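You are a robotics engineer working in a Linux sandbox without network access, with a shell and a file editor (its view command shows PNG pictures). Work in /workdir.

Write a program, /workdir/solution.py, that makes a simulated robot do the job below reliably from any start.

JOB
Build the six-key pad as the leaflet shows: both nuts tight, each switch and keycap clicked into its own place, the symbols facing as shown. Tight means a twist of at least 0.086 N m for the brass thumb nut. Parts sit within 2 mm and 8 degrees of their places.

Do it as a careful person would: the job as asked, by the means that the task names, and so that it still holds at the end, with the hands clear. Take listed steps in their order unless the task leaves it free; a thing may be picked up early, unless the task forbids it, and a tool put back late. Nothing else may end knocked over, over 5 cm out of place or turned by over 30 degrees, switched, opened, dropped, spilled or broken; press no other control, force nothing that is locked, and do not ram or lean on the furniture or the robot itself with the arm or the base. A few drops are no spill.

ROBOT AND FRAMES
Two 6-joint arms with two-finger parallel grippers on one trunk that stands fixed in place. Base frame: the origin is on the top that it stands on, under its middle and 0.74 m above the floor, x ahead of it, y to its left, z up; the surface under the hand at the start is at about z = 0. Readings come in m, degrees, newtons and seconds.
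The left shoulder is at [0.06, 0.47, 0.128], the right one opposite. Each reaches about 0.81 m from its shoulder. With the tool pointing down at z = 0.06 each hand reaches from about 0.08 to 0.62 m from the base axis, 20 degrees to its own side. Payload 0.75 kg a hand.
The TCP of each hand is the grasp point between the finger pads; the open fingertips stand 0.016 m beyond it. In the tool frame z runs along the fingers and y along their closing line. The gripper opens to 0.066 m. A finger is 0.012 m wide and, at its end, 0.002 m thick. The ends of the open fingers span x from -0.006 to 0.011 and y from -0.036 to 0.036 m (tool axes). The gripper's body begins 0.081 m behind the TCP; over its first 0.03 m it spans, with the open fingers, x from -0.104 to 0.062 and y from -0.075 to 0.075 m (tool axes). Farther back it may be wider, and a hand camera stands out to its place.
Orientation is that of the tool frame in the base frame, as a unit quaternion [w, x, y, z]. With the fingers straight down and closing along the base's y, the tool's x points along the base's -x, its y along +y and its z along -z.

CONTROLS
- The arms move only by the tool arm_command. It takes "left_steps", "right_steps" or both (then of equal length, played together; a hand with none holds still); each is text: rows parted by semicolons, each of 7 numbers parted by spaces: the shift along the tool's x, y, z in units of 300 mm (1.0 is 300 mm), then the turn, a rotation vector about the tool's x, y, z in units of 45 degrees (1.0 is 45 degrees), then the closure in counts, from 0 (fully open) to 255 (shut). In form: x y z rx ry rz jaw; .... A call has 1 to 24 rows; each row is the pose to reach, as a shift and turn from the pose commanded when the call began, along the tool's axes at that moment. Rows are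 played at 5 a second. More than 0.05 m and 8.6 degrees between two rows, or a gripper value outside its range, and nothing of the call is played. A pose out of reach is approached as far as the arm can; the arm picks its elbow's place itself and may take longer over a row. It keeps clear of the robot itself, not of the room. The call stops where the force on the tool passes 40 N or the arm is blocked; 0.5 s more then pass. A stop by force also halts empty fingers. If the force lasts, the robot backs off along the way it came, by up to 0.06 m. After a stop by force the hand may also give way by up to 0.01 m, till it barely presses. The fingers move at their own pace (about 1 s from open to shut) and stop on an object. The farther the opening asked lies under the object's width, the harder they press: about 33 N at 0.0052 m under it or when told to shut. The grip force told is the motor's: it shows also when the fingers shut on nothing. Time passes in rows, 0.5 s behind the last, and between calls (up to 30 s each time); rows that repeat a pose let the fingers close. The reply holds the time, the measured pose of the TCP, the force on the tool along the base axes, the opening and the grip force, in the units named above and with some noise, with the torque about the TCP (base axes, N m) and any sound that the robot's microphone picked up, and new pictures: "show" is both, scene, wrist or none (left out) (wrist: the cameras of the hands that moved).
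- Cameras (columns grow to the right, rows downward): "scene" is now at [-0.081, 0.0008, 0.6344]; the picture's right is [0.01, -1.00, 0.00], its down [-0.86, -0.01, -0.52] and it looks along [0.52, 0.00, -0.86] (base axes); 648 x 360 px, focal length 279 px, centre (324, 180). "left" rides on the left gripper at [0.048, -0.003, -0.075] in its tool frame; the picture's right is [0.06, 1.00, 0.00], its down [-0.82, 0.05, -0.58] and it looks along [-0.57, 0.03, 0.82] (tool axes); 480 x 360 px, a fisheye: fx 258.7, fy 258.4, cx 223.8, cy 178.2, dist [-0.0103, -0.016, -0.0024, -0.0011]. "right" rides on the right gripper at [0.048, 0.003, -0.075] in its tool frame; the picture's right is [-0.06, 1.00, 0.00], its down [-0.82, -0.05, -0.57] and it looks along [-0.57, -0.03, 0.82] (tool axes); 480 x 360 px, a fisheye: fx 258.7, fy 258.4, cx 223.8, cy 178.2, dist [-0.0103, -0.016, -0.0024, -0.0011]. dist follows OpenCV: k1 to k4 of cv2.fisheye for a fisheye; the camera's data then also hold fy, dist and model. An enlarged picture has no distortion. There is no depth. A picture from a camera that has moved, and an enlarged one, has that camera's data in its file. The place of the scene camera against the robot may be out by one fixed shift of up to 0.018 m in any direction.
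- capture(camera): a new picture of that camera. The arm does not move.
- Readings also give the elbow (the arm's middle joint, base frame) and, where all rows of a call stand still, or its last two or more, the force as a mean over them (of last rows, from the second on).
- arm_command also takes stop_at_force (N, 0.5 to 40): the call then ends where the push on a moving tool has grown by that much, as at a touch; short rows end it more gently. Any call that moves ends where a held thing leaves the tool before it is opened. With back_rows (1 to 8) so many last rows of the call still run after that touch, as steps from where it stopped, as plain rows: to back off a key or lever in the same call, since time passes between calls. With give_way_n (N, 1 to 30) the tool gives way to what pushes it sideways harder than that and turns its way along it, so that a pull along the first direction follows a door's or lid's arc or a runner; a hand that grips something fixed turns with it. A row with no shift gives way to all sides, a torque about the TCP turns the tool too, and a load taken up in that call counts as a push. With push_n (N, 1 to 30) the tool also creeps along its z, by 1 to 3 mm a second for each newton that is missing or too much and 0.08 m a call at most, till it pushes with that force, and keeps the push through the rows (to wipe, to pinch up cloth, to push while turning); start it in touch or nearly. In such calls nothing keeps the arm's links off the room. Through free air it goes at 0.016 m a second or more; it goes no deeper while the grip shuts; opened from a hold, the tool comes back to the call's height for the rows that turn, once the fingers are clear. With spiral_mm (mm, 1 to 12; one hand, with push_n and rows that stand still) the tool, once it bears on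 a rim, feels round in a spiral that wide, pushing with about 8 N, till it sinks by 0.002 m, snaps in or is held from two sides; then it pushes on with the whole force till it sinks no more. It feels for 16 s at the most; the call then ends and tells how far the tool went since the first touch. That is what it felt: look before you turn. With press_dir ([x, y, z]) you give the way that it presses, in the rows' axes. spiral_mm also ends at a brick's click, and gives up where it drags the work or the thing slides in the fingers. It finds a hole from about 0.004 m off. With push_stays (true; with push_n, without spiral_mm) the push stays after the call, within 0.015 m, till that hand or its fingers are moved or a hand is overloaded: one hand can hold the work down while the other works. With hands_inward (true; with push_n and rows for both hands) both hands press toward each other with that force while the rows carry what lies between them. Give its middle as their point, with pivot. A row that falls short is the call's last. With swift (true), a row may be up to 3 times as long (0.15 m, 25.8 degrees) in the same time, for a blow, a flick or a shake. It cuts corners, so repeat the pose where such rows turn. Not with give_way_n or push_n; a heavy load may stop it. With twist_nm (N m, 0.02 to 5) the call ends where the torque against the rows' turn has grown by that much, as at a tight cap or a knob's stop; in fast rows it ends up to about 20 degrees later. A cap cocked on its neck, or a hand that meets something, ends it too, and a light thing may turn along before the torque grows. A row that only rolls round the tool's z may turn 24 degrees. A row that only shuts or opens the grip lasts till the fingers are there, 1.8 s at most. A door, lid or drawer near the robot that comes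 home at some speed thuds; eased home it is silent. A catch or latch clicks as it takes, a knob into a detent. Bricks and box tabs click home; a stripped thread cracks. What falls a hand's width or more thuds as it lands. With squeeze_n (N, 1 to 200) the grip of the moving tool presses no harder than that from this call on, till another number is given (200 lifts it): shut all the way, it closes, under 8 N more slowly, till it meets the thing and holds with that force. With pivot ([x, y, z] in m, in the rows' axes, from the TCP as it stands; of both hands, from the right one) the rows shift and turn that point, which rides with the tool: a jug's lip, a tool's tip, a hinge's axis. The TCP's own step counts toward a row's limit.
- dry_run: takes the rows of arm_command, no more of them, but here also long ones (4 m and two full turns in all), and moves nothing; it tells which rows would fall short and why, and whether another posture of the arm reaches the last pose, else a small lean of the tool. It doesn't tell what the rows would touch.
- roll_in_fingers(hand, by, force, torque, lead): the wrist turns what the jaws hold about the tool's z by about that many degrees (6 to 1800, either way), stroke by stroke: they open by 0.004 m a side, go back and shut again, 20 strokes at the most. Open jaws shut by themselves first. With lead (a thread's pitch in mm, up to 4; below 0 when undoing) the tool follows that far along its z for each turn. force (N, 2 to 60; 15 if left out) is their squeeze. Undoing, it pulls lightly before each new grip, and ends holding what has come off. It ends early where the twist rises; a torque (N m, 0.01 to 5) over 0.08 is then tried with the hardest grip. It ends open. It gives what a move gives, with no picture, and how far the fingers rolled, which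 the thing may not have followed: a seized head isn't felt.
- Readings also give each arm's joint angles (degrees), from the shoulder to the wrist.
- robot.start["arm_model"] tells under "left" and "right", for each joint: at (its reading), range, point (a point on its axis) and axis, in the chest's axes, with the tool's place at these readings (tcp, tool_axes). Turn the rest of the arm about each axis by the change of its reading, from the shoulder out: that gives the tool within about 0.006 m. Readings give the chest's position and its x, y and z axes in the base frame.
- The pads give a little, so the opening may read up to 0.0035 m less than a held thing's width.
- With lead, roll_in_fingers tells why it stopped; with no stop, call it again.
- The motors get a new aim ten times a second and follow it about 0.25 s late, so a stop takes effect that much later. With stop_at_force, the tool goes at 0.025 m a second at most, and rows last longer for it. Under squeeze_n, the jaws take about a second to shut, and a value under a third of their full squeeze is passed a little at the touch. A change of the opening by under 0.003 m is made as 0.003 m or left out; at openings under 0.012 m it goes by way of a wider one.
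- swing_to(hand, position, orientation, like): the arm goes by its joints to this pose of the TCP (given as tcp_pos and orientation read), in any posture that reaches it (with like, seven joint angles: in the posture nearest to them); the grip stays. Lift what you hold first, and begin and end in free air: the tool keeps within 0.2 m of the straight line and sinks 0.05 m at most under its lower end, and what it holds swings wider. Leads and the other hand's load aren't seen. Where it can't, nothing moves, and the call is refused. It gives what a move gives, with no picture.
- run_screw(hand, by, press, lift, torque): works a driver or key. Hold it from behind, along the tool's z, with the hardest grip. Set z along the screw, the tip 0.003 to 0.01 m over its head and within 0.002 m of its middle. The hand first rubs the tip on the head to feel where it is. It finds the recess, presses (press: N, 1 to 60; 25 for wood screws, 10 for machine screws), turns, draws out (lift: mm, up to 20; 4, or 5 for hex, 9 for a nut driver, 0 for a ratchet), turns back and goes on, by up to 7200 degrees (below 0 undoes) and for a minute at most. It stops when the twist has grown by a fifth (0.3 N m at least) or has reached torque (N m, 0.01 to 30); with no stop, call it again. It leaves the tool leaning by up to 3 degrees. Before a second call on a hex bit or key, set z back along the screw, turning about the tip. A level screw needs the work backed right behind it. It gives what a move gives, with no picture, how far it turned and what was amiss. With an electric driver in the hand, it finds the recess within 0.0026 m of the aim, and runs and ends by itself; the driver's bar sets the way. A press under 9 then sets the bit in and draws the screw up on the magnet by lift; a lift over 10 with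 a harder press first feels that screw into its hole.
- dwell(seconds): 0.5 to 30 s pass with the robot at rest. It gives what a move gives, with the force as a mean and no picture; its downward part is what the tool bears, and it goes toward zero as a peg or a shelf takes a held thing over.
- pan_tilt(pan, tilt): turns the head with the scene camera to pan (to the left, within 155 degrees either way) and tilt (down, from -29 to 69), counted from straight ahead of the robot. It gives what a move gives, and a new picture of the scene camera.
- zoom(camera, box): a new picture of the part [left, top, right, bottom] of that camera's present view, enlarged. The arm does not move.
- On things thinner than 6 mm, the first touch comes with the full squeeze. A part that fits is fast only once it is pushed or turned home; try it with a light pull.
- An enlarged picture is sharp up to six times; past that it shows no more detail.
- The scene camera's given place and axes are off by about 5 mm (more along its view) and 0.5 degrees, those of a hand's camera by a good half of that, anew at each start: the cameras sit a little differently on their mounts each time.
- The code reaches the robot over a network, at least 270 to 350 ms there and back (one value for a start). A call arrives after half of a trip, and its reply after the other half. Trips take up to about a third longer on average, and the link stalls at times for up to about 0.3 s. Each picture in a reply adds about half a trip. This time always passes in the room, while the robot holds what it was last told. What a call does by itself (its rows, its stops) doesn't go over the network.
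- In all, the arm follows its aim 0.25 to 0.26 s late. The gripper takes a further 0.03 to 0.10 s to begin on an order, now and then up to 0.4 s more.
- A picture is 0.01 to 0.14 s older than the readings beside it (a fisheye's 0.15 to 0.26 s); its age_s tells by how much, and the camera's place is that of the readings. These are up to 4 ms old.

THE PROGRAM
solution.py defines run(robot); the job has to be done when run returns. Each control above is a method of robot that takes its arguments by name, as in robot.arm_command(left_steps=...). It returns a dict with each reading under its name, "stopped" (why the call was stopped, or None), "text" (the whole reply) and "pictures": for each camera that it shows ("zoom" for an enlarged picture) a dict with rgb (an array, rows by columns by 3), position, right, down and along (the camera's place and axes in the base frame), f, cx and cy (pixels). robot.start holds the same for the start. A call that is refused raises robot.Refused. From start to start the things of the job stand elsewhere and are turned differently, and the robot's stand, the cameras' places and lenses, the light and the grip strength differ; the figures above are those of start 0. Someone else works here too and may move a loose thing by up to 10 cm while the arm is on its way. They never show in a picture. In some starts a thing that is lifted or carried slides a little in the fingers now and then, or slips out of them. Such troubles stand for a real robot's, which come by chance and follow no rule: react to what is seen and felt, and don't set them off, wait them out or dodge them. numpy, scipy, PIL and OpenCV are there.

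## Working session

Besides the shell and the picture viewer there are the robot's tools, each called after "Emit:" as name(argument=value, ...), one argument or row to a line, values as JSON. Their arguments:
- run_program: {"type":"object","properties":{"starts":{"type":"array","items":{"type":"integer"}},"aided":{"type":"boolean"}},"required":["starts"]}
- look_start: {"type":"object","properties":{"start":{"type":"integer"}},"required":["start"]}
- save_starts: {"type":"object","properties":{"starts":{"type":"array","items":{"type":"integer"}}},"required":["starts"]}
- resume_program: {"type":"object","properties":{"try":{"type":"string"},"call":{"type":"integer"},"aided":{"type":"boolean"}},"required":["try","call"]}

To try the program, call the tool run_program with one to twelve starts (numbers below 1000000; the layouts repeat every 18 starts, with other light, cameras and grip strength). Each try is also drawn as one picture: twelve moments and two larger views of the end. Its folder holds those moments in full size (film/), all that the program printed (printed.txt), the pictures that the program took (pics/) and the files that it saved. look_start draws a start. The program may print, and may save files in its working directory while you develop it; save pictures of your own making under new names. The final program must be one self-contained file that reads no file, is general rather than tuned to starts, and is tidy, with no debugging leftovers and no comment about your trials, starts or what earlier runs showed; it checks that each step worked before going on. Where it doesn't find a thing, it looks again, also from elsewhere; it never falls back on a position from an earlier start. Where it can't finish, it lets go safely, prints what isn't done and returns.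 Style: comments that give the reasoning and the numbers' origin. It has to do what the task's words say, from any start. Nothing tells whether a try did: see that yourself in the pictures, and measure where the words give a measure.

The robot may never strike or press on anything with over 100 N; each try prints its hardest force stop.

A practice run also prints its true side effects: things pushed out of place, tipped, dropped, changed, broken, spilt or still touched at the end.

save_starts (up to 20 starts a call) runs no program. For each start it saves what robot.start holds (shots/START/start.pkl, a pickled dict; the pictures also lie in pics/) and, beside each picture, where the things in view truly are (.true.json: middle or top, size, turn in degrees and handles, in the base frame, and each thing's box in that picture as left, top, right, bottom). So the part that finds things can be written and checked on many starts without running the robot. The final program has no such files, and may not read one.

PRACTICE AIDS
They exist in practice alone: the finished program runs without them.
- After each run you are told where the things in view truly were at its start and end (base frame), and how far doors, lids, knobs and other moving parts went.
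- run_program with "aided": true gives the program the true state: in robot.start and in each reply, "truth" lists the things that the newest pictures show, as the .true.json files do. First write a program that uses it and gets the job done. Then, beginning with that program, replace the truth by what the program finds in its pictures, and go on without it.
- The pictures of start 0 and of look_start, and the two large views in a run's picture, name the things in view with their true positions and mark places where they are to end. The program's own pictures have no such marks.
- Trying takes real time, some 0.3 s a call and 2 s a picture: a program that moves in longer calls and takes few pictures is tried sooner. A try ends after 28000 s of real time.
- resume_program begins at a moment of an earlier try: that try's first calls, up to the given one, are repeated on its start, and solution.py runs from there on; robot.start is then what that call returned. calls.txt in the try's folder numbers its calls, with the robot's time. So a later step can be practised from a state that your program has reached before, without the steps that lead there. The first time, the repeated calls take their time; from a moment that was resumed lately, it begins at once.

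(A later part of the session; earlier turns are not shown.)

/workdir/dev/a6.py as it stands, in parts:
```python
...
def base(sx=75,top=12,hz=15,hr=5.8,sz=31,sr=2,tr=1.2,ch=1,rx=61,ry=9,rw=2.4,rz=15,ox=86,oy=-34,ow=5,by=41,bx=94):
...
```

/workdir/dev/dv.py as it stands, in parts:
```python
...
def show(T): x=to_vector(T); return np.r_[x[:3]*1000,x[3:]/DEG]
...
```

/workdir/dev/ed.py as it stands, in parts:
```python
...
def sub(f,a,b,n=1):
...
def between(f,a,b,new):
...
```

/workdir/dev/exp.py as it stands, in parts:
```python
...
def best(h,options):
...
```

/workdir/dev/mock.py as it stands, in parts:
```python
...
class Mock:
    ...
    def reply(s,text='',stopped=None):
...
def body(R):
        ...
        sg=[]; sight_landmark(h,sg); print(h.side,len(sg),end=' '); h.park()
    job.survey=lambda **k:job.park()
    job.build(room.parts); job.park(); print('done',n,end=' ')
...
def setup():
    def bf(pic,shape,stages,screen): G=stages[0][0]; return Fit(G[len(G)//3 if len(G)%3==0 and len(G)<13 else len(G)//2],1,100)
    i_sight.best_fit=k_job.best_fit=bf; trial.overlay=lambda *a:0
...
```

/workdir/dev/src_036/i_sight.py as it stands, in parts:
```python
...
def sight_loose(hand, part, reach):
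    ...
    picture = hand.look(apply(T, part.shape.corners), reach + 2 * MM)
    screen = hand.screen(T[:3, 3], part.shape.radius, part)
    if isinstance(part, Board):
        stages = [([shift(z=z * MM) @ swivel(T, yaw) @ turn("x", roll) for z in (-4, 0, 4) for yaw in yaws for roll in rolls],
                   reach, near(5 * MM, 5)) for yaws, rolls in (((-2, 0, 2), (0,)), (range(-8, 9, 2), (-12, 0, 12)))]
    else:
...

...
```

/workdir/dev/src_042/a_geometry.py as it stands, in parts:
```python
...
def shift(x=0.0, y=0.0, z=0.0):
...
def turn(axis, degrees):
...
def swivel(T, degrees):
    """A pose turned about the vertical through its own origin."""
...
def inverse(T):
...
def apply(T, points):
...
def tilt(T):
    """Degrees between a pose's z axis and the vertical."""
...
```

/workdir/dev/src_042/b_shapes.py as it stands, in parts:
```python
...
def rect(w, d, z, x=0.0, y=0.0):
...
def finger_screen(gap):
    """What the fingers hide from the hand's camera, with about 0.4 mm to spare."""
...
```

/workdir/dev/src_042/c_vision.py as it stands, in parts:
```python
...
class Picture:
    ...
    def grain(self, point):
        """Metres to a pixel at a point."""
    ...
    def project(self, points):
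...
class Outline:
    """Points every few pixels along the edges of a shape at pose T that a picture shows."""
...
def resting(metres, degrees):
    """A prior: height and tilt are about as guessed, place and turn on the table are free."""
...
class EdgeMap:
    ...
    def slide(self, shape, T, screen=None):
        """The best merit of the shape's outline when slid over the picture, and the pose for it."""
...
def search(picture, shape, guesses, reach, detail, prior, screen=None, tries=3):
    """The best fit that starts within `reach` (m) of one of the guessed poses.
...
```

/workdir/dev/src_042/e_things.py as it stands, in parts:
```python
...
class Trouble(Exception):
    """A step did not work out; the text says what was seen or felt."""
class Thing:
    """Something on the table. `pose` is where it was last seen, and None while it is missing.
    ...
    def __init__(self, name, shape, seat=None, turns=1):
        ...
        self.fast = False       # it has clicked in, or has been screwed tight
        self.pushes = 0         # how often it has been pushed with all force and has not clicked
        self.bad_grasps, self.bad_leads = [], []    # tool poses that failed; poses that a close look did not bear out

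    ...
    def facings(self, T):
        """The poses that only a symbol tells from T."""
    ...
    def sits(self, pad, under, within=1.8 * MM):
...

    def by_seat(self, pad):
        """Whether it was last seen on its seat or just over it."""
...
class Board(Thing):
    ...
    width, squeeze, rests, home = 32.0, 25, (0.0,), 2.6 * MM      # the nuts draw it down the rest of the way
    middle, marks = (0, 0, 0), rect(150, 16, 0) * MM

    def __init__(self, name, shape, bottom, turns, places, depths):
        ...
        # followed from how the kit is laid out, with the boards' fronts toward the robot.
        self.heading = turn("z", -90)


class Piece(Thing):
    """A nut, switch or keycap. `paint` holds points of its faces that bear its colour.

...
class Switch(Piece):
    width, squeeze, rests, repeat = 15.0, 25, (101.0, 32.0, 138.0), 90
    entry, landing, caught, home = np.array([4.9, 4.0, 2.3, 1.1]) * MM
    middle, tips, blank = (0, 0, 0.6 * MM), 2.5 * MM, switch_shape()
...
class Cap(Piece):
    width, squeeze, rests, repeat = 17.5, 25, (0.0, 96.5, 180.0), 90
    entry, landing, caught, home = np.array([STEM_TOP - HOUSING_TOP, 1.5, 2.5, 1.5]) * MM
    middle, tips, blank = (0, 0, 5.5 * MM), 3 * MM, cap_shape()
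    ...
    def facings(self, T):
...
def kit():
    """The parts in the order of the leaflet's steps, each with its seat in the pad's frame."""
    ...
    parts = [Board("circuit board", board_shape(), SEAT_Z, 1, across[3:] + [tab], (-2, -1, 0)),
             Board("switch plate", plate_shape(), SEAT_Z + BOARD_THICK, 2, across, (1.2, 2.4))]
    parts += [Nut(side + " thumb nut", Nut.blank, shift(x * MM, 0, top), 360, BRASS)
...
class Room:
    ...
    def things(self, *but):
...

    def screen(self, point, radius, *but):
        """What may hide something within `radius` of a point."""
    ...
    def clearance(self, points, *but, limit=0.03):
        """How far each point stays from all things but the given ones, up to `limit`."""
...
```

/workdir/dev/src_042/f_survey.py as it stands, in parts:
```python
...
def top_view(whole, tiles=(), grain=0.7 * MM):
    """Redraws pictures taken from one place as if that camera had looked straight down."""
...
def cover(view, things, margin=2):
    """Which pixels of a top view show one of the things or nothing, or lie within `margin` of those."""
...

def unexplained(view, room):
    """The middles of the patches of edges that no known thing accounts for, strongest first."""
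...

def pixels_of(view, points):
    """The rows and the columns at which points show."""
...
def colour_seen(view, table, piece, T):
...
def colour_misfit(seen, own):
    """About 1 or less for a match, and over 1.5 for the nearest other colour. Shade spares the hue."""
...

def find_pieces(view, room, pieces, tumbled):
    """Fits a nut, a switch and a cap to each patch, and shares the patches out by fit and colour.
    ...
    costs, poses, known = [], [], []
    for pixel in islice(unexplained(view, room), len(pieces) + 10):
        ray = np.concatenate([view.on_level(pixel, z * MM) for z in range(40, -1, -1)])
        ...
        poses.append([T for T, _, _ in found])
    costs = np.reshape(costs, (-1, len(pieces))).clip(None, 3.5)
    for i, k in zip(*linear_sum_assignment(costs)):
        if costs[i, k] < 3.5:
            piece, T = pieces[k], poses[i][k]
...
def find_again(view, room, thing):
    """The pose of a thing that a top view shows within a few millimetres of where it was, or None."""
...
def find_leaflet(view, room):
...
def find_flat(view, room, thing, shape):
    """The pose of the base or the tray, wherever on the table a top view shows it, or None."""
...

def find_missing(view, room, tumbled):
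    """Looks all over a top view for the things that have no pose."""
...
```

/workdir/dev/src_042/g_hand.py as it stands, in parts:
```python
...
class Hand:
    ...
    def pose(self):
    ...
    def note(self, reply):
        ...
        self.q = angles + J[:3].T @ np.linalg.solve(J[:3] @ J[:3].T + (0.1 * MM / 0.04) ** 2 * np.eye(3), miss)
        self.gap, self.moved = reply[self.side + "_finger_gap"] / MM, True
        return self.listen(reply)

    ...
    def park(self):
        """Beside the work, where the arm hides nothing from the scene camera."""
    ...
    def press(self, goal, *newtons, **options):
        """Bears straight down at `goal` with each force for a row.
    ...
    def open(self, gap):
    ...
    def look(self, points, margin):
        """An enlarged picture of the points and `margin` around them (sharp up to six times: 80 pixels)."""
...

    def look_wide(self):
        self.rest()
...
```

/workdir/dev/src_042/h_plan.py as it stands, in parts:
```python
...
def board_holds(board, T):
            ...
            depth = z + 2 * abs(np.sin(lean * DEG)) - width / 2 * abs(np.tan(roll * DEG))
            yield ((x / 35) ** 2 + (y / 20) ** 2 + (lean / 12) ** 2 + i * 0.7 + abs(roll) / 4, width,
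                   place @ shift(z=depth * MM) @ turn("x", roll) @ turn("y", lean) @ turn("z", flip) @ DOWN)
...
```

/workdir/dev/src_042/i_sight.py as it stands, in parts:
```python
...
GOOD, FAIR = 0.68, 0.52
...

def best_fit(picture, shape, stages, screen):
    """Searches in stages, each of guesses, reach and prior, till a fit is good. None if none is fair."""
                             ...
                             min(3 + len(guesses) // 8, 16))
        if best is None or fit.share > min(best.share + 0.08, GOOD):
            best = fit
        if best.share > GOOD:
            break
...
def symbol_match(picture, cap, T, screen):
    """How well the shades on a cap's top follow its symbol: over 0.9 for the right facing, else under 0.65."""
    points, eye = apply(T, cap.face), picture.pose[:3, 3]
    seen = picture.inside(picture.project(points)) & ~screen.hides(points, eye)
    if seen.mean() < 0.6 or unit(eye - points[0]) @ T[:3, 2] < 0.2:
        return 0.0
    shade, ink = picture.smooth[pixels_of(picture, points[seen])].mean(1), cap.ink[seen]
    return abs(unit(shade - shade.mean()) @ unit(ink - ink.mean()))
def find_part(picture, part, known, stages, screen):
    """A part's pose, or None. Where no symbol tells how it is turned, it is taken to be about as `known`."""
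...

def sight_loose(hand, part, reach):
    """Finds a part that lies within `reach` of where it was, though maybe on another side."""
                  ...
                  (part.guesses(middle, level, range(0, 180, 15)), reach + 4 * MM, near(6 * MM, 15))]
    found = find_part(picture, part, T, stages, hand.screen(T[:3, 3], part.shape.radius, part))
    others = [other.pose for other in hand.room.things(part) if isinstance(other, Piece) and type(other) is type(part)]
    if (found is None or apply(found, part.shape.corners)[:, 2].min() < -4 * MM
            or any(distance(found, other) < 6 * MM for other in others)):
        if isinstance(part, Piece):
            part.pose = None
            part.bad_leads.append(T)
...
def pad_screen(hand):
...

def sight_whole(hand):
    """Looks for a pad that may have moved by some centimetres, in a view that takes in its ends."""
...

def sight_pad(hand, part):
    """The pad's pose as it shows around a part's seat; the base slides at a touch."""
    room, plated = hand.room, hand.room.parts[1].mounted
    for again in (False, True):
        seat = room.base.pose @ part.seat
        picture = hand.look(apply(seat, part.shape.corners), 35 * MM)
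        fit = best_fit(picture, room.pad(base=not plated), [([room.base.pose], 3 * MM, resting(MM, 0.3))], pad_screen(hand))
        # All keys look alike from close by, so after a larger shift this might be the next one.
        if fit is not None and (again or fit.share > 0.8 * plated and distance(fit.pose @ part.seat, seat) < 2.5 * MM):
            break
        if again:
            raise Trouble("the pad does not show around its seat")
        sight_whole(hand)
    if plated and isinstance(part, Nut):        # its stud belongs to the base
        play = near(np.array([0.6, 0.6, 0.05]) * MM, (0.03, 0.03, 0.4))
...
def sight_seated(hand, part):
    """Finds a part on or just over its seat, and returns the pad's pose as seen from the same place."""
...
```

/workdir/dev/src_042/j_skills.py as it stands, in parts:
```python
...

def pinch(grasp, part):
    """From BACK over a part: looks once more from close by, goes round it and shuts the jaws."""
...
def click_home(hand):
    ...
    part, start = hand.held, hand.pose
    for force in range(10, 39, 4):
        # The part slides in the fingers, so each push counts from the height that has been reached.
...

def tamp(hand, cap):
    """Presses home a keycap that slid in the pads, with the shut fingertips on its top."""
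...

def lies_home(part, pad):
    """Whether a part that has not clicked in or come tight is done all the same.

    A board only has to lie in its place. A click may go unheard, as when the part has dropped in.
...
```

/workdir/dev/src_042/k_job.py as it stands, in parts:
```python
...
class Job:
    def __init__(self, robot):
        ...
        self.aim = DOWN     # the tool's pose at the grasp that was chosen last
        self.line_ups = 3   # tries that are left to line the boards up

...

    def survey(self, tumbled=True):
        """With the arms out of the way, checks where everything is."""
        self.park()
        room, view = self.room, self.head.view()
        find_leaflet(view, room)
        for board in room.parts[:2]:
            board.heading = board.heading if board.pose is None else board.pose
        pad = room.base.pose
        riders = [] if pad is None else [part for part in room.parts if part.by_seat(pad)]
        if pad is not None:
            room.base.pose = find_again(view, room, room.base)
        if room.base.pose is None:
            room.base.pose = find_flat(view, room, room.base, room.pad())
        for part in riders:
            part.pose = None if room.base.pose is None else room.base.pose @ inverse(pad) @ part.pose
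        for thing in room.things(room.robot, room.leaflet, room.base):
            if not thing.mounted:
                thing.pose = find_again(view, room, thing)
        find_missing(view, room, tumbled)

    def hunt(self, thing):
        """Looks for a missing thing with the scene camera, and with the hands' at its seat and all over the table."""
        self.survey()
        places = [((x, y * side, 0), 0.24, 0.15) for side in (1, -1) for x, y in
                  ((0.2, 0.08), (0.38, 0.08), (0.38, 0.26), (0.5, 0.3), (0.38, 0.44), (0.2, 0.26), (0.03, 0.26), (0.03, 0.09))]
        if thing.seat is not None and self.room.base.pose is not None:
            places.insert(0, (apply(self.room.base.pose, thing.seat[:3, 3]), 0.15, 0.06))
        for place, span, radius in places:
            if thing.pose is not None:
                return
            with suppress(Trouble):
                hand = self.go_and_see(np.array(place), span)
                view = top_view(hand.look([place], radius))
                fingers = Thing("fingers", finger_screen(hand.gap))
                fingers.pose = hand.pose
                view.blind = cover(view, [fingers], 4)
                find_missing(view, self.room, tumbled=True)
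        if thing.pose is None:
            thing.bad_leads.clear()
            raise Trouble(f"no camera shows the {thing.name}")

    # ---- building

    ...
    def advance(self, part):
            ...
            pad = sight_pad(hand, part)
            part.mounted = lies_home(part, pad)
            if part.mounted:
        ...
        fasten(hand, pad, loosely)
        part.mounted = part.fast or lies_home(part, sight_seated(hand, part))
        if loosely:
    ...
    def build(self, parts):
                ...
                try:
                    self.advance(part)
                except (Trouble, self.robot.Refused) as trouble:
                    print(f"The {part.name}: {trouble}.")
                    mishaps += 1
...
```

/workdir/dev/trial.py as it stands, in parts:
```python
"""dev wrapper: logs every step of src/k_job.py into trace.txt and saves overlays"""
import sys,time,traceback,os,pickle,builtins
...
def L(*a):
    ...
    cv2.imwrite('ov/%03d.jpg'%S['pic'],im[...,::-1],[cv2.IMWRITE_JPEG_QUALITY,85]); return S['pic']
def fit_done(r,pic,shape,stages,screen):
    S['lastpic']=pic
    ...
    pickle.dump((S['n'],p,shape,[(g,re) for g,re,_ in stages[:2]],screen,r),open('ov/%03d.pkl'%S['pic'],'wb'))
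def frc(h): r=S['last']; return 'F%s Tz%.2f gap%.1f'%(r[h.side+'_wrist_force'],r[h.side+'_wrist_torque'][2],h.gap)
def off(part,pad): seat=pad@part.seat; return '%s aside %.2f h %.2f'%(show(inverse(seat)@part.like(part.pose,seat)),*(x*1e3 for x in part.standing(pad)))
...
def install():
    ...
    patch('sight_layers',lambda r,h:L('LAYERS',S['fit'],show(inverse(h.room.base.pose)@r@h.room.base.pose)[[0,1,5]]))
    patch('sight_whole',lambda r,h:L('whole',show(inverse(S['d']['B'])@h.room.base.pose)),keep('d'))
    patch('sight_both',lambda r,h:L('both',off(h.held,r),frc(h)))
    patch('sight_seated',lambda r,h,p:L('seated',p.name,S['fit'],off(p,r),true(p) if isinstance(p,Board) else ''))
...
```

View /workdir/pics/ch.png

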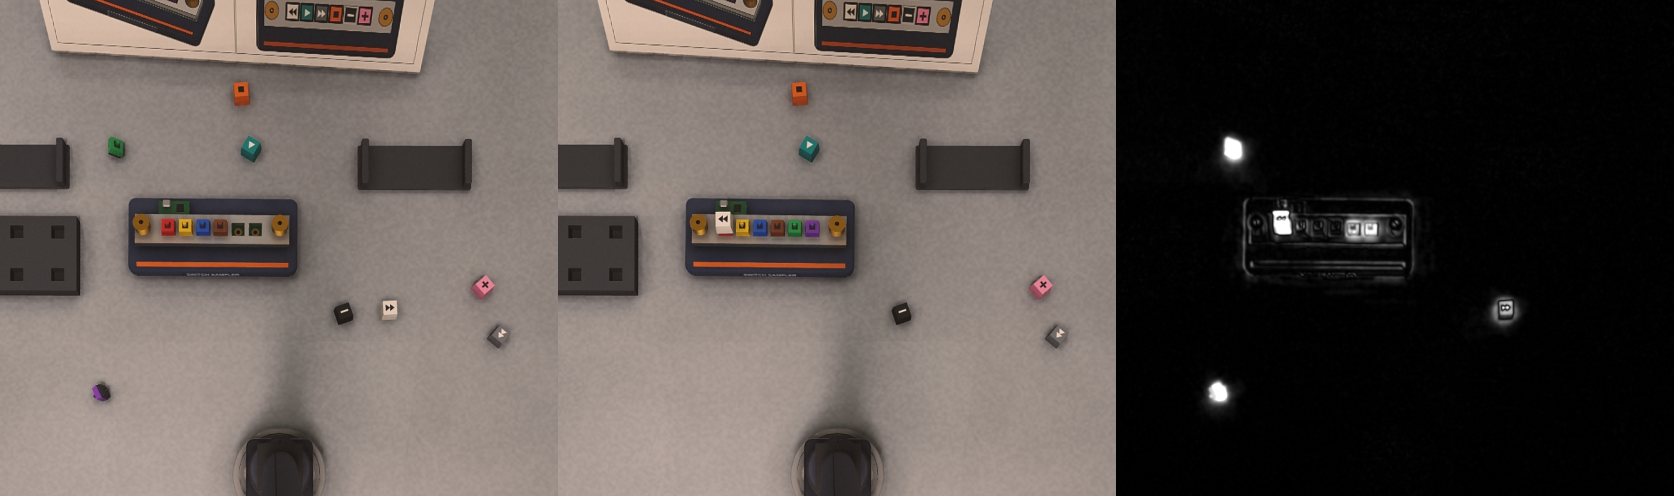

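```bash
cd /workdir; sed -n 1,263p src/b_shapes.py; cat src/a_geometry.py | sed -n 1,94p
```

```text
from a_geometry import *


# ---------------------------------------------------------------- wire models

def rect(w, d, z, x=0.0, y=0.0):
    return np.array([[x + w / 2, y + d / 2, z], [x - w / 2, y + d / 2, z],
                     [x - w / 2, y - d / 2, z], [x + w / 2, y - d / 2, z]])


def ring(r, z, x=0.0, y=0.0, n=24):
    a = np.arange(n) * 2 * np.pi / n
    return np.c_[x + r * np.cos(a), y + r * np.sin(a), np.full(n, z)]


class Shape:
    """What a camera can see of a thing: straight edges, and convex solids that hide edges.

    Built in millimetres, kept in metres. An edge is a row of its two ends and, on a round
    wall, the normals of the two facets beside it: such an edge shows only on the outline.
    """

    def __init__(self):
        self.edges = np.zeros((0, 12))
        self.solids, self.hulls = [], []      # each solid's planes, and its corners
        self.corners = np.zeros((0, 3))

    @property
    def radius(self):
        return np.linalg.norm(self.edges[:, :3], axis=1).max()

    def line(self, a, b, normals=(0,) * 6):
        self.edges = np.r_[self.edges, [np.r_[np.multiply(a, MM), np.multiply(b, MM), normals]]]
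        return self

    def loop(self, points):
        for a, b in zip(points, np.roll(points, -1, 0)):
            self.line(a, b)
        return self

    def solid(self, *outlines):
        points = np.concatenate(outlines) * MM
        self.solids.append(np.unique(ConvexHull(points).equations.round(7), axis=0))
        self.hulls.append(points)
        self.corners = np.r_[self.corners, points]
        return self

    def prism(self, low, high, smooth=False, loops=(True, True)):
        self.solid(low, high)
        for outline, drawn in zip((low, high), loops):
            if drawn:
                self.loop(outline)
        n = unit(np.cross(np.roll(low, -1, 0) - low, high - low))
        for i in range(len(low)):
            self.line(low[i], high[i], np.r_[n[i - 1], n[i]] if smooth else (0,) * 6)
        return self

    def box(self, w, d, bottom, top, x=0.0, y=0.0, loops=(True, True)):
        return self.prism(rect(w, d, bottom, x, y), rect(w, d, top, x, y), loops=loops)

    def add(self, other, T=np.eye(4), edges=True):
        """Joins another shape at pose T; without its edges it only hides things."""
        R = T[:3, :3]
        if edges:
            e = other.edges
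            moved = np.c_[apply(T, e[:, :3]), apply(T, e[:, 3:6]), e[:, 6:9] @ R.T, e[:, 9:] @ R.T]
            self.edges = np.r_[self.edges, moved]
            self.corners = np.r_[self.corners, apply(T, other.corners)]
        self.solids += [planes @ inverse(T) for planes in other.solids]
        return self

    def hides(self, points, eye):
        """Which of the points are hidden from the eye (both in the shape's frame)."""
        hidden = np.zeros(len(points), bool)
        for planes in self.solids:
            # Clip each line of sight against the solid, shrunk so that its own edges stay out.
            depth = points @ planes[:, :3].T + planes[:, 3] + 0.06 * MM
            rate = (eye - points) @ planes[:, :3].T
            rate[np.abs(rate) < 1e-12] = 1e-12
            t = -depth / rate
            hidden |= np.where(rate < 0, t, 0).max(1).clip(0) < np.where(rate > 0, t, 1).min(1).clip(None, 1)
        return hidden

    def samples(self, step):
        """Points along all edges, no more than `step` apart."""
        return np.concatenate([np.linspace(a, b, int(np.linalg.norm(a - b) / step) + 2)[1:]
                               for a, b in zip(self.edges[:, :3], self.edges[:, 3:6])])

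    def clearance(self, points):
        """How far each point stays outside the solids, at least; negative inside one."""
        return np.min([(points @ planes[:, :3].T + planes[:, 3]).max(1) for planes in self.solids], axis=0)


# All sizes (mm) were measured by fitting these models to enlarged hand-camera pictures.
# The pad's frame: origin under the base's middle, x along the row of keys, orange stripe at -y.
STUD_X = (-75.0, 75.0)
KEY_X = tuple(19.0 * (i - 2.5) for i in range(6))
DECK_Z, SEAT_Z, STUD_TOP = 15.0, 19.0, 31.0
BOARD_THICK, PLATE_THICK, NUT_HEIGHT, CAP_HEIGHT = 1.6, 5.0, 12.0, 11.0
HOUSING_TOP, STEM_TOP = 6.65, 10.93
PLATE_TOP = SEAT_Z + BOARD_THICK + PLATE_THICK


def rounded(w, d, r, z):
    arc = ring(r, 0, n=16)
    return np.array([corner + arc[(4 * i + k) % 16]
                     for i, corner in enumerate(rect(w - 2 * r, d - 2 * r, z)) for k in range(5)])


def base_shape():
    foot, rim, deck = rounded(189.8, 83.9, 8, 1), rounded(189.8, 83.9, 8, 12), rounded(186.2, 80.1, 6.5, DECK_Z)
    s = Shape().solid(foot, rim, deck)
    # The chamfer's edges count only against the table: the near ones are faint and mislead.
    for i in range(len(rim)):
        wall, chamfer = (unit(np.cross(rim[i] - rim[i - 1], up)) for up in ((0, 0, 1), deck[i] - rim[i]))
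        s.line(rim[i - 1], rim[i], np.r_[wall, chamfer]).line(deck[i - 1], deck[i], np.r_[chamfer, 0, 0, 1])
    for y in (-9, 9):
        s.box(120, 3.1, DECK_Z, 18.7, y=y)
    for x in STUD_X:
        s.prism(ring(6.03, DECK_Z, x, n=6), ring(6.03, 18.9, x, n=6))
        s.prism(ring(2.05, SEAT_Z, x, n=12), ring(2.05, STUD_TOP - 1.1, x, n=12), True, (False, False))
        s.prism(ring(2.05, STUD_TOP - 1.1, x, n=12), ring(1.22, STUD_TOP, x, n=12), True, (False, True))
    return s.loop(rect(170.2, 5.15, DECK_Z + 0.05, y=-33.95))


def rings_shape(places):
    """The circuit board's holes with their gilt rings."""
    s = Shape()
    for x in places:
        s.loop(ring(4.1, BOARD_THICK, x, n=16)).loop(ring(2.3 if x in STUD_X else 2.16, BOARD_THICK, x, n=16))
    return s


def board_shape():
    top = BOARD_THICK
    s = rings_shape(STUD_X + KEY_X).solid(rect(170, 32, 0), rect(170, 32, top))
    s.solid(rect(34, 20, 0, -43, 24), rect(34, 20, top, -43, 24))      # the tab
    s.solid(rect(28, 13, top, -43, 27), rect(28, 13, 5, -43, 27))      # the socket and the chip on it
    s.solid(rect(110, 8, -1.8), rect(110, 8, 0))                       # the switches' sockets underneath
    outline = np.array([(85, 16), (-26, 16), (-26, 34), (-60, 34), (-60, 16), (-85, 16), (-85, -16), (85, -16)])
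    for z in (0, top):
        s.loop(np.c_[outline, np.full(8, z)])
    return s


def plate_shape():
    top, hole = PLATE_THICK, 14.24
    s = Shape().box(170, 32, 0, top)
    for x in STUD_X:
        s.loop(ring(2.2, top, x, n=16))
    for x in KEY_X:
        s.loop(rect(hole, hole, top, x))
    # The holes can be seen through: only two rails and the bars between them hide anything.
    ends = np.r_[-85, np.add.outer(KEY_X, (-hole / 2, hole / 2)).ravel(), 85].reshape(-1, 2)
    bars = [(b - a, 32, (a + b) / 2, 0) for a, b in ends] + [(170, 16 - hole / 2, 0, y * (8 + hole / 4)) for y in (-1, 1)]
    s.solids = [Shape().box(w, d, 0, top, x, y).solids[0] for w, d, x, y in bars]
    return s


def nut_shape():
    s = Shape().prism(ring(9, 3), ring(9, NUT_HEIGHT), True).loop(ring(2.42, NUT_HEIGHT, n=16))
    return s.solid(ring(4, 0, n=8), ring(4, 3, n=8))


def plus(long, short, z):
    a, b = long / 2, short / 2
    return np.array([(x * c - y * s, x * s + y * c, z) for c, s in ((1, 0), (0, 1), (-1, 0), (0, -1))
                     for x, y in ((a, -b), (a, b), (b, b))])


def switch_shape():
    """Origin in the middle of the flange's underside, which comes to lie on the plate."""
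    s = Shape().prism(ring(1.25, -7.9, n=12), ring(1.82, -5.05, n=12), True, (False, False))
    s.prism(rect(12.24, 12.24, -5.05), rect(14, 14, -3.27), loops=(True, False))
    s.box(14, 14, -3.27, 0, loops=(False, False)).box(15.62, 15.62, 0.04, 1.07, loops=(True, False))
    s.prism(rect(14.75, 14.75, 1.07), rect(13.46, 13.46, HOUSING_TOP))
    s.loop(rect(6.72, 6.72, HOUSING_TOP + 0.2)).loop(plus(4, 1.35, STEM_TOP))
    for w, d in ((4, 1.35), (1.35, 4)):
        s.prism(rect(w, d, HOUSING_TOP), rect(w, d, STEM_TOP), True, (False, False))
    return s


def triangle(back, point):
    return np.array([(back, -3.83, 0), (point, 0, 0), (back, 3.83, 0)])


def cap_shape(symbol=()):
    s = Shape().prism(rect(17.8, 17.8, 0), rect(15.5, 15.5, CAP_HEIGHT))
    for outline in symbol:
        s.loop(outline + (0, 0, CAP_HEIGHT + 0.1))
    return s


SYMBOLS = {"white": [triangle(4.97, 0), triangle(0, -4.97)],
           "teal": [triangle(-2.94, 4.43)],
           "grey": [triangle(-4.97, 0), triangle(0, 4.97)],
           "orange": [rect(6.44, 6.44, 0)],
           "black": [rect(8.8, 2.08, 0)],
           "pink": [plus(8.8, 2.08, 0)]}


def tray_shape():
    s = Shape().box(134, 84, 0, 12)
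    for x in (-46, 0, 46):
        s.loop(rect(14.4, 14.4, 12, x, -24)).loop(rect(14.4, 14.4, 12, x, 24))
    return s


def stand_shape():
    s = Shape().box(129, 50, 0, 3, loops=(False, True))
    for x in (-57.5, 57.5):
        s.box(7.7, 49.5, 3, 14, x, loops=(False, True))
    return s


def leaflet_shape():
    """An A3 card that leans back by 30 degrees; origin in the middle of its foot, x to its back."""
    face = np.array([(0, 211, 0), (0, -211, 0), (151, -211, 261.5), (151, 211, 261.5)])
    return Shape().loop(face).solid(face, face[:2] + (200, 0, 0))


# The tool's frame has its origin between the very ends of the fingers, as found by touching the table.

def both_fingers(gap, *points):
    """Points of a finger (y outward from its pad) on both sides, at an opening of `gap` mm."""
    return [np.array([(x, side * (gap / 2 + y), z) for x, y, z in points]) for side in (-1, 1)]


def finger_shape(gap):
    """The fingers' outline near their tips, as the hand's camera sees it."""
    s = Shape()
    for front, outer, rear, knee, root in both_fingers(gap, (4.5, 0.17, 1.8), (4.5, 1.74, 1.8), (-4.82, -0.12, 0.06),
                                                       (9.73, 11.5, -22.5), (-15.7, 2.94, -29.5)):
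        s.line(front, rear).line(front, outer).line(outer, knee).line(rear, root)
    return s


def finger_screen(gap):
    """What the fingers hide from the hand's camera, with about 0.4 mm to spare."""
    s = Shape()
    for points in both_fingers(gap, (5.7, -0.3, 0.4), (5.7, 2.1, 0.4), (-5.2, -0.5, 0.4), (-5.2, 2.5, 0.4),
                               (18, 27, -60), (18, 5, -60), (-33, 7, -75), (-33, 45, -75)):
        s.solid(points)
    for points in both_fingers(gap, (23, 8, -56), (23, 36, -56), (27, 8, -70), (27, 36, -70),
                               (-28, 8, -95), (-28, 50, -95)):
        s.solid(points)
    return s


def finger_body():
    """Points on the hull of the finger at +y, with the jaws shut."""
    s = Shape()
    sections = [np.array([(front, inner, z), (rear, inner, z), (rear, outer, z), ((front + rear) / 2, outer, z),
                          (front, outer, z)])
                for z, rear, front, inner, outer in ((0, -5.5, 5.5, 0, 2), (-25, -15, 12, 2, 13), (-70, -33, 29, 6, 30))]
    tip = Shape().prism(sections[0], sections[1], loops=(True, False))
    return np.r_[tip.samples(2.5 * MM), s.prism(sections[1], sections[2]).samples(8 * MM)]


def gripper_body():
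    """Points on the rail, the camera and the bracket opposite it."""
    s = Shape().box(68, 152, -122, -92, -2).box(34, 30, -112, -84, 47).box(80, 52, -145, -108, -70)
    return s.samples(12 * MM)
import copy
from contextlib import suppress
from functools import partial
from itertools import islice, product

import cv2
import numpy as np
from scipy.optimize import linear_sum_assignment
from scipy.spatial import ConvexHull
from scipy.spatial.transform import Rotation

MM = 1e-3
DEG = np.pi / 180


# ---------------------------------------------------------------- poses (4 x 4, metres)

def pose(R=None, p=None):
    T = np.eye(4)
    if R is not None:
        T[:3, :3] = R
    if p is not None:
        T[:3, 3] = p
    return T


def shift(x=0.0, y=0.0, z=0.0):
    return pose(p=(x, y, z))


def rotation(vector):
    return cv2.Rodrigues(np.array(vector, float))[0]


def turn(axis, degrees):
    return pose(rotation(np.eye(3)["xyz".index(axis)] * degrees * DEG))


def swivel(T, degrees):
    """A pose turned about the vertical through its own origin."""
    return pose(turn("z", degrees)[:3, :3] @ T[:3, :3], T[:3, 3])


def flat(T):
    """A pose laid level on the table."""
    return shift(*T[:2, 3]) @ turn("z", bearing(T[:3, 0]))


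def inverse(T):
    return pose(T[:3, :3].T, -T[:3, :3].T @ T[:3, 3])


def apply(T, points):
    return np.asarray(points) @ T[:3, :3].T + T[:3, 3]


def from_vector(x):
    """Pose from a shift and a rotation vector."""
    return pose(rotation(x[3:]), x[:3])


def to_vector(T):
    return np.r_[T[:3, 3], Rotation.from_matrix(T[:3, :3]).as_rotvec()]


def distance(A, B):
    return float(np.linalg.norm(A[:3, 3] - B[:3, 3]))


def angle(A, B):
    """Degrees between the orientations of two poses."""
    return float(np.arccos(np.clip((np.trace(A[:3, :3].T @ B[:3, :3]) - 1) / 2, -1, 1)) / DEG)


def tilt(T):
    """Degrees between a pose's z axis and the vertical."""
    return float(np.arccos(np.clip(T[2, 2], -1, 1)) / DEG)


def bearing(v):
    return float(np.arctan2(v[1], v[0]) / DEG)


def wrap(degrees, period=360):
    return (degrees + period / 2) % period - period / 2


def unit(v):
    return v / (np.linalg.norm(v, axis=-1, keepdims=True) + 1e-12)


def nearest_rotation(M):
    u, _, vt = np.linalg.svd(M)
    return u @ vt
```

```bash
cd /workdir; cp -r src dev/src_042b; cat > dev/p1.py <<'EOF'
from ed import *
S='/workdir/src/'
# --- e_things
f=S+'e_things.py'
sub(f,"        self.pushes = 0         # how often it has been pushed with all force and has not clicked\n","")
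sub(f,"across, (1.2, 2.4))]","across, (1.2, 2.4, 3.5))]")
sub(f,"    middle, marks = (0, 0, 0), rect(150, 16, 0) * MM","    middle, marks = (0, 0, 0), rect(150, 16, 0) * MM")
# --- h_plan
f=S+'h_plan.py'
sub(f,"+ i * 0.7 + abs(roll) / 4","+ i * i * 0.7 + abs(roll) / 4")
# --- g_hand
f=S+'g_hand.py'
between(f,"    def look_wide(self):","    def screen(self","")
sub(f,'''        self.gap, self.moved = reply[self.side + "_finger_gap"] / MM, True
''','''        self.gap, self.push = reply[self.side + "_finger_gap"] / MM, reply[self.side + "_wrist_force"][2]
        self.moved = True
''')
# --- f_survey
f=S+'f_survey.py'
between(f,"def unexplained(view, room):","def pixels_of",'''def changes(view, earlier, base):
    """How much each pixel differs from an earlier top view, from 0 to 1, allowing for the pad's slide."""
    now, then = (8 * np.sqrt(cv2.GaussianBlur(v.smooth, (0, 0), 1.5) + 8) for v in (view, earlier))
    then *= np.median((now / then)[::9, ::9], axis=(0, 1))
    if base.pose is not None:
        corners = (view.project(apply(T, rect(150, 60, PLATE_TOP)[:3] * MM)) for T in (earlier.pad, base.pose))
        slid = cv2.warpAffine(then, cv2.getAffineTransform(*map(np.float32, corners)), then.shape[1::-1])
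        then = np.where(cover(view, [base], 15)[..., None] > 0, slid, then)
    change = ((now - then) ** 2).sum(2)
    return change / (change + 6.0 ** 2)     # the grain gives about 1, and a piece 10 to 50


def unexplained(view, room, changed):
    """The middles of patches of edges that are new or, failing an earlier view, unaccounted for; strongest first."""
    root = 8 * np.sqrt(view.smooth + 8)
    slope = ((cv2.Sobel(root, -1, 1, 0) ** 2 + cv2.Sobel(root, -1, 0, 1) ** 2) / 64).sum(2)
    edges = slope ** 2 / (slope ** 2 + 12.0 ** 2)
    found = [part for part in room.things() if part in room.parts and not part.mounted]
    if changed is None:
        found += [part for part in room.things() if part.mounted and isinstance(part, Piece)]
        for thing in room.things(room.robot):
            for pixel in Outline(view, thing.shape, thing.pose, 2).pixels:
                cv2.circle(edges, pixel.round().astype(int).tolist(), 4, 0, -1)
    edges *= (1 - cover(view, [room.robot, room.leaflet, *found], 3)) * (1 if changed is None else changed)
    density = cv2.GaussianBlur(edges, (0, 0), 6.5 * MM / view.grain((0, 0, 0)))
    while True:
        _, peak, _, pixel = cv2.minMaxLoc(density)
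        if peak < 0.05:
            return
        yield pixel
        cv2.circle(density, pixel, round(0.02 / view.grain((0, 0, 0))), 0, -1)


''')
sub(f,"def find_pieces(view, room, pieces, tumbled):","def find_pieces(view, room, pieces, tumbled, changed):")
sub(f,"islice(unexplained(view, room), len","islice(unexplained(view, room, changed), len")
sub(f,'''    costs = np.reshape(costs, (-1, len(pieces))).clip(None, 3.5)
''','''    limit = 3.5 if changed is None else 6       # something new is worth a close look, however it fits
    costs = np.reshape(costs, (-1, len(pieces))).clip(None, limit)
''')
sub(f,"if costs[i, k] < 3.5:","if costs[i, k] < limit:")
sub(f,"def find_missing(view, room, tumbled):","def find_missing(view, room, tumbled=True, changed=None):")
sub(f,"        find_pieces(view, room, pieces, tumbled)","        find_pieces(view, room, pieces, tumbled, changed)")
# --- i_sight
f=S+'i_sight.py'
sub(f,"def best_fit(picture, shape, stages, screen):","def best_fit(picture, shape, stages, screen, good=GOOD):")
sub(f,"min(best.share + 0.08, GOOD)","min(best.share + 0.08, good)")
sub(f,"if best.share > GOOD:","if best.share > good:")
between(f,"def sight_whole(hand):","def sight_pad","")
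between(f,"    for again in (False, True):","    if plated and isinstance",'''    seat = room.base.pose @ part.seat
    picture = hand.look(apply(seat, part.shape.corners), 35 * MM)
    # All keys look alike from close by, so the search stops short of half their pitch.
    stages = [([swivel(seat, yaw) @ inverse(part.seat) for yaw in yaws], reach * MM, resting(MM, 0.3))
              for yaws, reach in (((0,), 3), (range(-12, 13, 3), 7))]
    fit = best_fit(picture, room.pad(base=not plated), stages, pad_screen(hand), 0.8 if plated else GOOD)
    if fit is None:
        raise Trouble("the pad does not show around its seat")
''')
sub(f,'''over 0.9 for the right facing, else under 0.65."""''','''over 0.9 for the right facing, else under 0.65.

    A top that does not show scores between those.
    """''')
sub(f,"        return 0.0\n    shade, ink","        return 0.75\n    shade, ink")
sub(f,"def sight_loose(hand, part, reach):",'''def believable(hand, picture, part, T, screen):
    """Edges can also catch on other things. So a fit has to stand free of those, and show the right hue and symbol."""
    if apply(T, part.shape.corners)[:, 2].min() < -4 * MM:
        return False
    if isinstance(part, Board):
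        return True
    # The camera's first picture is mostly of the grey table; the exposure differs from picture to picture.
    colour = colour_seen(picture, np.broadcast_to(np.median(hand.lens.smooth, (0, 1)), picture.rgb.shape), part, T) + 1
    return (hand.room.clearance(apply(T, [part.middle]), part)[0] > -2.5 * MM
            and colour_misfit(colour * part.colour.mean() / colour.mean(), part.colour) < 3
            and not (isinstance(part, Cap) and symbol_match(picture, part, T, screen) < 0.45))


def sight_loose(hand, part, reach):''')
between(f,"    found = find_part(picture, part, T, stages, hand.screen(T[:3, 3], part.shape.radius, part))\n    others","        if isinstance(part, Piece):\n            part.pose = None",'''    screen = hand.screen(T[:3, 3], part.shape.radius, part)
    found = find_part(picture, part, T, stages, screen)
    if found is None or not believable(hand, picture, part, found, screen):
''')
# --- j_skills
f=S+'j_skills.py'
between(f,"    for force in range(10, 39, 4):","def tamp",'''    for force in range(10, 71, 4):      # friction and the soft wrist take up to half of what is ordered
        # The part slides in the fingers, so each push counts from the height that has been reached.
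        sunk, squeeze = start[2, 3] - hand.pose[2, 3], max(part.squeeze, 1.5 * force)
        if part.fast or sunk > 6 * MM or hand.push > 34:
            return
        if hand.press(shift(z=-sunk) @ start, force - 2, force, force, may_stop=True, squeeze_n=squeeze):
            return


''')
between(f,"\n\ndef lies_home",None,"")
# --- k_job
f=S+'k_job.py'
sub(f,"        self.line_ups = 3   #","        self.earlier = None     # a top view from before the present part was touched\n        self.line_ups = 3   #")
between(f,"    def survey(self, tumbled=True):","    # ---- building",'''    def survey(self, tumbled=True):
        """With the arms out of the way, checks where everything is. Returns the top view."""
        self.park()
        room, view = self.room, self.head.view()
        find_leaflet(view, room)
        for board in room.parts[:2]:
            board.heading = board.heading if board.pose is None else board.pose
        pad = room.base.pose
        riders = [] if pad is None else [part for part in room.parts if part.by_seat(pad)]
        if pad is not None:
            room.base.pose = find_again(view, room, room.base)
        if room.base.pose is None:
            room.base.pose = find_flat(view, room, room.base, room.pad())
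        for part in riders:
            part.pose = None if room.base.pose is None else room.base.pose @ inverse(pad) @ part.pose
        view.pad, changed = room.base.pose, self.earlier and changes(view, self.earlier, room.base)
        for thing in room.things(room.robot, room.leaflet, room.base):
            untouched = (changed is not None and thing.pose is self.earlier.poses.get(thing)
                         and changed[cover(view, [thing], 0) > view.blind].sum() < 100)     # pixels; a piece has 600
            if not (thing.mounted or untouched):
                thing.pose = find_again(view, room, thing)
        find_missing(view, room, tumbled, changed)
        view.poses = {thing: thing.pose for thing in room.things()}
        return view

    def memorise(self):
        """Keeps a top view in which all things are accounted for: whatever falls will show as a change from it."""
        view = self.survey()
        self.earlier = view if all(thing.pose is not None for thing in (self.room.base, *self.room.parts)) else None

    def views(self, thing):
        """Top views by the scene camera, and then by the hands' at a thing's seat and all over the table."""
        self.park()
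        yield self.head.view()
        places = [((x, y * side, 0), 0.24, 0.15) for side in (1, -1) for x, y in
                  ((0.2, 0.08), (0.38, 0.08), (0.38, 0.26), (0.5, 0.3), (0.38, 0.44), (0.2, 0.26), (0.03, 0.26), (0.03, 0.09))]
        if thing.seat is not None and self.room.base.pose is not None:
            places.insert(0, (apply(self.room.base.pose, thing.seat[:3, 3]), 0.15, 0.06))
        for place, span, radius in places:
            with suppress(Trouble):
                hand = self.go_and_see(np.array(place), span)
                view = top_view(hand.look([place], radius))
                fingers = Thing("fingers", finger_screen(hand.gap))
                fingers.pose = hand.pose
                view.blind = cover(view, [fingers], 4)
                yield view

    def hunt(self, thing):
        """Looks for a missing thing from place after place, and follows each lead up from close by."""
        self.survey()
        for view in self.views(thing) if thing.pose is None else ():
            find_missing(view, self.room)
            if isinstance(thing, Piece) and thing.pose is not None:
                with suppress(Trouble):
                    sight_loose(self.go_and_see(thing.pose[:3, 3], 0.15), thing, 0.01)
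            if thing.pose is not None:
                return
        if thing.pose is None:
            thing.bad_leads.clear()
            raise Trouble(f"no camera shows the {thing.name}")

''')
between(f,"            part.mounted = lies_home(part, pad)","        pinch(grasp, part)",'''            part.mounted = isinstance(part, Board) and part.sits(pad, part.home)
            if part.mounted:
                return
            begun = isinstance(part, Nut) and grasp.purpose == "seat" and part.sits(pad, part.caught, 4 * MM)
''')
sub(f,"part.mounted = part.fast or lies_home(part, sight_seated(hand, part))","part.mounted = part.fast or part.sits(sight_seated(hand, part), part.home) and isinstance(part, Board)")
sub(f,'''                try:
                    self.advance(part)
''','''                try:
                    if steps == 1:
                        self.memorise()
                    self.advance(part)
''')
EOF
cd dev; python p1.py; cd ..; cat > dev/bl.py <<'EOF'
"""hue and symbol scores of past close looks"""
from dv import *
from k_job import *
import re
K={p.name:p for p in kit()}
for d in sorted(glob.glob('/workdir/runs/042_start*/')):
    js={}
    for f in glob.glob(d+'pics/*_zoom.json'):
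        j=json.load(open(f)); js[(round(j['f'],1),round(j['cx'],1),round(j['cy'],1))]=f
    wb={s:np.median(cv2.imread(d+'pics/000_%s.png'%s)[...,::-1],(0,1)) for s in('left','right')}
    out=[]
    for l in open(d+'trace.txt'):
        if '=====' in l: part=K[l.split('===== ')[1].split(' cpu')[0]]
        m=re.search(r'travel (\w+)',l)
        if m: side=m.group(1)
        m=re.search(r'loose ov(\d+)',l)
        if m and isinstance(part,Piece):
            n,p,shape,st,screen,fit=pickle.load(open(d+'ov/%03d.pkl'%int(m.group(1)),'rb'))
            f=js.get((round(p.focal[0],1),round(p.centre[0]+.5,1),round(p.centre[1]+.5,1)))
            if f is None: continue
            p.rgb=cv2.imread(f[:-4]+'png')[...,::-1].copy(); p.smooth=cv2.GaussianBlur(p.rgb.astype(np.float32),(0,0),1)
            c=colour_seen(p,np.broadcast_to(wb[side],p.rgb.shape),part,fit.pose)+1
            cm=colour_misfit(c*part.colour.mean()/c.mean(),part.colour)
            sm=max(symbol_match(p,part,T,screen) for T in part.facings(fit.pose)) if isinstance(part,Cap) else 1
            if cm>1.5 or sm<.74: out.append('%s:%s %.2f c%.1f s%.2f'%(m.group(1),part.name[:3]+part.name.split()[-1][0],fit.share,cm,sm))
    print(d[-4:-1],wb['left'],wb['right'],' | '.join(out))
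EOF
cd dev; python bl.py
```

```text
118 [121. 127. 127.] [124. 142. 153.] 182:purs 0.80 c1.5 s1.00 | 269:blak 0.62 c4.0 s0.75 | 270:blak 0.60 c7.2 s0.75 | 271:blak 0.64 c7.1 s0.75 | 272:blak 0.63 c3.9 s0.75 | 273:blak 0.68 c4.8 s0.75 | 276:blak 0.64 c7.2 s0.75 | 277:blak 0.74 c4.0 s0.75 | 278:blak 0.61 c3.9 s0.75 | 279:blak 0.65 c6.9 s0.75 | 280:blak 0.92 c4.8 s0.75
120 [185. 184. 175.] [165. 164. 158.] 203:purs 0.89 c12.0 s1.00
121 [162. 159. 153.] [163. 176. 179.] 221:blak 0.73 c3.1 s0.75 | 223:blak 0.78 c4.9 s0.75 | 224:blak 0.72 c3.3 s0.75
124 [116. 122. 126.] [104. 104. 100.] 162:gres 0.74 c1.8 s1.00
126 [165. 163. 153.] [125. 127. 121.] 218:teak 0.92 c15.1 s0.54
128 [112. 115. 107.] [119. 125. 121.] 42:lefn 0.99 c4.7 s1.00
129 [144. 155. 161.] [126. 137. 143.] 160:purs 0.92 c1.7 s1.00
130 [123. 145. 158.] [115. 128. 136.] 190:gres 0.78 c1.5 s1.00
131 [134. 146. 159.] [137. 147. 155.] 
133 [17. 17. 17.] [13. 13. 13.] 
135 [138. 140. 131.] [104. 108. 109.] 152:gres 0.77 c1.6 s1.00
152 [138. 139. 133.] [132. 124. 113.] 
```

```bash
cd /workdir; python mont.py pics/m.png 4 0.5 runs/042_start120/ov/203.jpg runs/042_start126/ov/218.jpg runs/042_start128/ov/042.jpg runs/042_start118/ov/280.jpg; grep -h "loose ov203" runs/042_start120/trace.txt | cut -c1-200;  grep -h "loose ov218" runs/042_start126/trace.txt| cut -c1-200;  grep -h "loose ov42 " runs/042_start128/trace.txt| cut -c1-200; grep -h "loose ov280 " runs/042_start118/trace.txt| cut -c1-200
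```

```text
[1266 1925.3]   loose ov203 0.89/482 [ 0.03 -0.05  0.19  0.21  0.22  0.16] at [360.88 130.4    6.67] tilt 31 colour [ 94.  56. 118.] med [118. 115. 116.] misfit 1.3 
[1326 2087.6]   loose ov218 0.92/410 [ 0.14 -0.16 -0.27  0.15 -0.01  0.06] at [404.02  13.79   0.69] tilt 0 colour [60. 93. 92.] med [ 94. 104.  97.] misfit 1.5 [0.98, 0.63, 0.64, 0.57]
[ 301  511.8]   loose ov42 0.99/438 [ 0.14 -0.14  0.17  0.09 -0.12  0.12] at [241.46  12.66  20.77] tilt 0  
[1921 3006.5]   loose ov280 0.92/87 [  27.14   11.67    7.75    1.74 -170.98    1.37] at [308.16  63.66  15.94] tilt 1 colour [ 80. 195. 101.] med [55. 62. 69.] misfit 8.0 [0.0, 0.0]
```

View /workdir/pics/m.png

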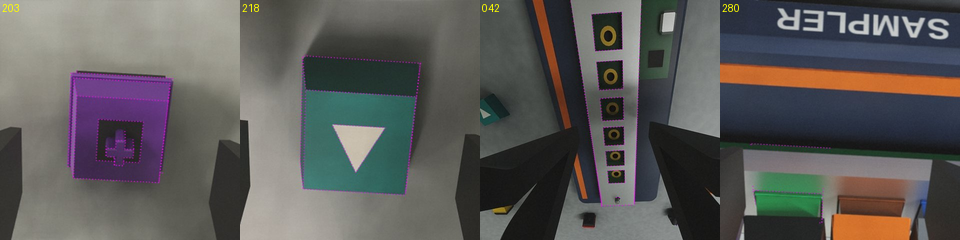

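```bash
cd /workdir; cat > dev/p2.py <<'EOF'
from ed import *
S='/workdir/src/'
f=S+'e_things.py'
sub(f,'''    def by_seat(self, pad):''','''    def is_home(self, pad):
        return self.fast

    def by_seat(self, pad):''')
sub(f,'''        self.heading = turn("z", -90)
''','''        self.heading = turn("z", -90)

    def is_home(self, pad):
        return self.sits(pad, self.home)
''')
sub(f,"entry, landing, caught, home = np.array([4.9, 4.0, 2.3, 1.1]) * MM","entry, landing, caught = np.array([4.9, 4.0, 2.3]) * MM")
sub(f,"entry, landing, caught, home = np.array([STEM_TOP - HOUSING_TOP, 1.5, 2.5, 1.5]) * MM","entry, landing, caught = np.array([STEM_TOP - HOUSING_TOP, 1.5, 2.5]) * MM")
f=S+'k_job.py'
sub(f,"part.mounted = isinstance(part, Board) and part.sits(pad, part.home)","part.mounted = part.is_home(pad)")
sub(f,"part.mounted = part.fast or part.sits(sight_seated(hand, part), part.home) and isinstance(part, Board)","part.mounted = part.fast or part.is_home(sight_seated(hand, part))")
sub(f,"        view.pad, changed = room.base.pose, self.earlier and changes(view, self.earlier, room.base)\n","        changed = None if self.earlier is None else changes(view, self.earlier, room.base)\n")
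sub(f,"        view.poses = {thing: thing.pose for thing in room.things()}\n","")
sub(f,'''        self.earlier = view if all''','''        view.poses = {thing: thing.pose for thing in self.room.things()}
        self.earlier = view if all''')
between(f,"        self.survey()\n        for view in self.views(thing)","    # ---- building",'''        self.survey()
        views = self.views(thing)
        while thing.pose is None:
            view = next(views, None)
            if view is None:
                thing.bad_leads.clear()
                raise Trouble(f"no camera shows the {thing.name}")
            find_missing(view, self.room)
            if isinstance(thing, Piece) and thing.pose is not None:
                with suppress(Trouble):
                    sight_loose(self.go_and_see(thing.pose[:3, 3], 0.15), thing, 0.01)

''')
f=S+'f_survey.py'
sub(f,"for T in (earlier.pad, base.pose))","for T in (earlier.poses[base], base.pose))")
f='/workdir/dev/trial.py'
sub(f,"def fit_done(r,pic,shape,stages,screen):","def fit_done(r,pic,shape,stages,screen,good=0):")
sub(f,"    patch('sight_whole',lambda r,h:L('whole',show(inverse(S['d']['B'])@h.room.base.pose)),keep('d'))\n","""    patch('believable',lambda r,h,pic,p,T,sc:r or L('UNBELIEVABLE',S['fit'],T[:3,3]*1e3,'tilt %.0f'%tilt(T),'clear %.1f'%(h.room.clearance(apply(T,[p.middle]),p)[0]*1e3),S.pop('sym','')))
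    patch('find_again',lambda r,v,room,t:t is room.base and r is not None or L('again',t.name,None if r is None else show(inverse(t.pose)@r).round(0)))
    patch('find_pieces',pieces_done,pieces_before)
""")
sub(f,"def frc(h):","""def pieces_before(v,room,pieces,tumbled,changed):
    if not tumbled: return
    os.makedirs('ov',exist_ok=True); k='ov/sv%d'%S['n']; cv2.imwrite(k+'.png',v.rgb[...,::-1])
    if changed is not None: cv2.imwrite(k+'_ch.png',(changed*255).astype(np.uint8))
    p=copy.copy(v); p.rgb=p.smooth=None; p.poses=None
    pickle.dump((p,[(t.pose,t.mounted,t.bad_leads) for t in [room.leaflet,room.tray,*room.stands,room.base,*room.parts]],S.get('now')),open(k+'.pkl','wb'))
def pieces_done(r,v,room,pieces,tumbled,changed):
    if tumbled:
        for p in pieces: L('LEAD','changed' if changed is not None else 'edges',p.name,None if p.pose is None else (apply(p.pose,p.middle)*1e3).round(0),None if p.pose is None else round(tilt(p.pose)),'true',[(t['centre'],t['tilt']) for t in S['truth'].values() if p.name.split()[0] in t['name'] and p.name.split()[-1][-3:] in t['name'] or 'nut' in p.name and 'nut' in t['name']])
def frc(h):""")
f='/workdir/dev/mock.py'
sub(f,"job.survey=lambda **k:job.park()","job.survey=job.memorise=lambda **k:job.park(); i_sight.believable=lambda *a:True")
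sub(f,"def bf(pic,shape,stages,screen):","def bf(pic,shape,stages,screen,good=0):")
EOF
cd dev; python p2.py; OMP_NUM_THREADS=1 timeout 500 python mock.py 103 & cd /workdir/dev;  OMP_NUM_THREADS=1 timeout 500 python mock.py 116 ; wait; python - <<'EOF'
import pickle
print([t['name'] for t in pickle.load(open('/workdir/runs/042_start128/truth_end.pkl','rb'))])
EOF
```

```text
Traceback (most recent call last):
  File "/workdir/dev/trial.py", line 114, in main
    try: (body or k_job.run)(R)
         ~~~~~~~~~~~~~~~~~~~^^^
  File "/workdir/dev/mock.py", line 40, in body
    for x,T in zip([room.leaflet,room.tray,*room.stands,room.base,*room.parts],POSES[n]): x.pose=T.copy()
                                                                               ~~~~~^^^
KeyError: 116

sim 0 s, real 0 s, cpu 1 s, calls 0
left 8 right 8 done 103 sim 1621 s, real 69 s, cpu 69 s, calls 1107
['keypad base', 'keypad circuit board', 'switch plate', 'brass thumb nut', 'brass thumb nut', 'red key switch', 'yellow key switch', 'blue key switch', 'brown key switch', 'green key switch', 'purple key switch', 'white keycap', 'teal keycap', 'grey keycap', 'orange keycap', 'black keycap']
```

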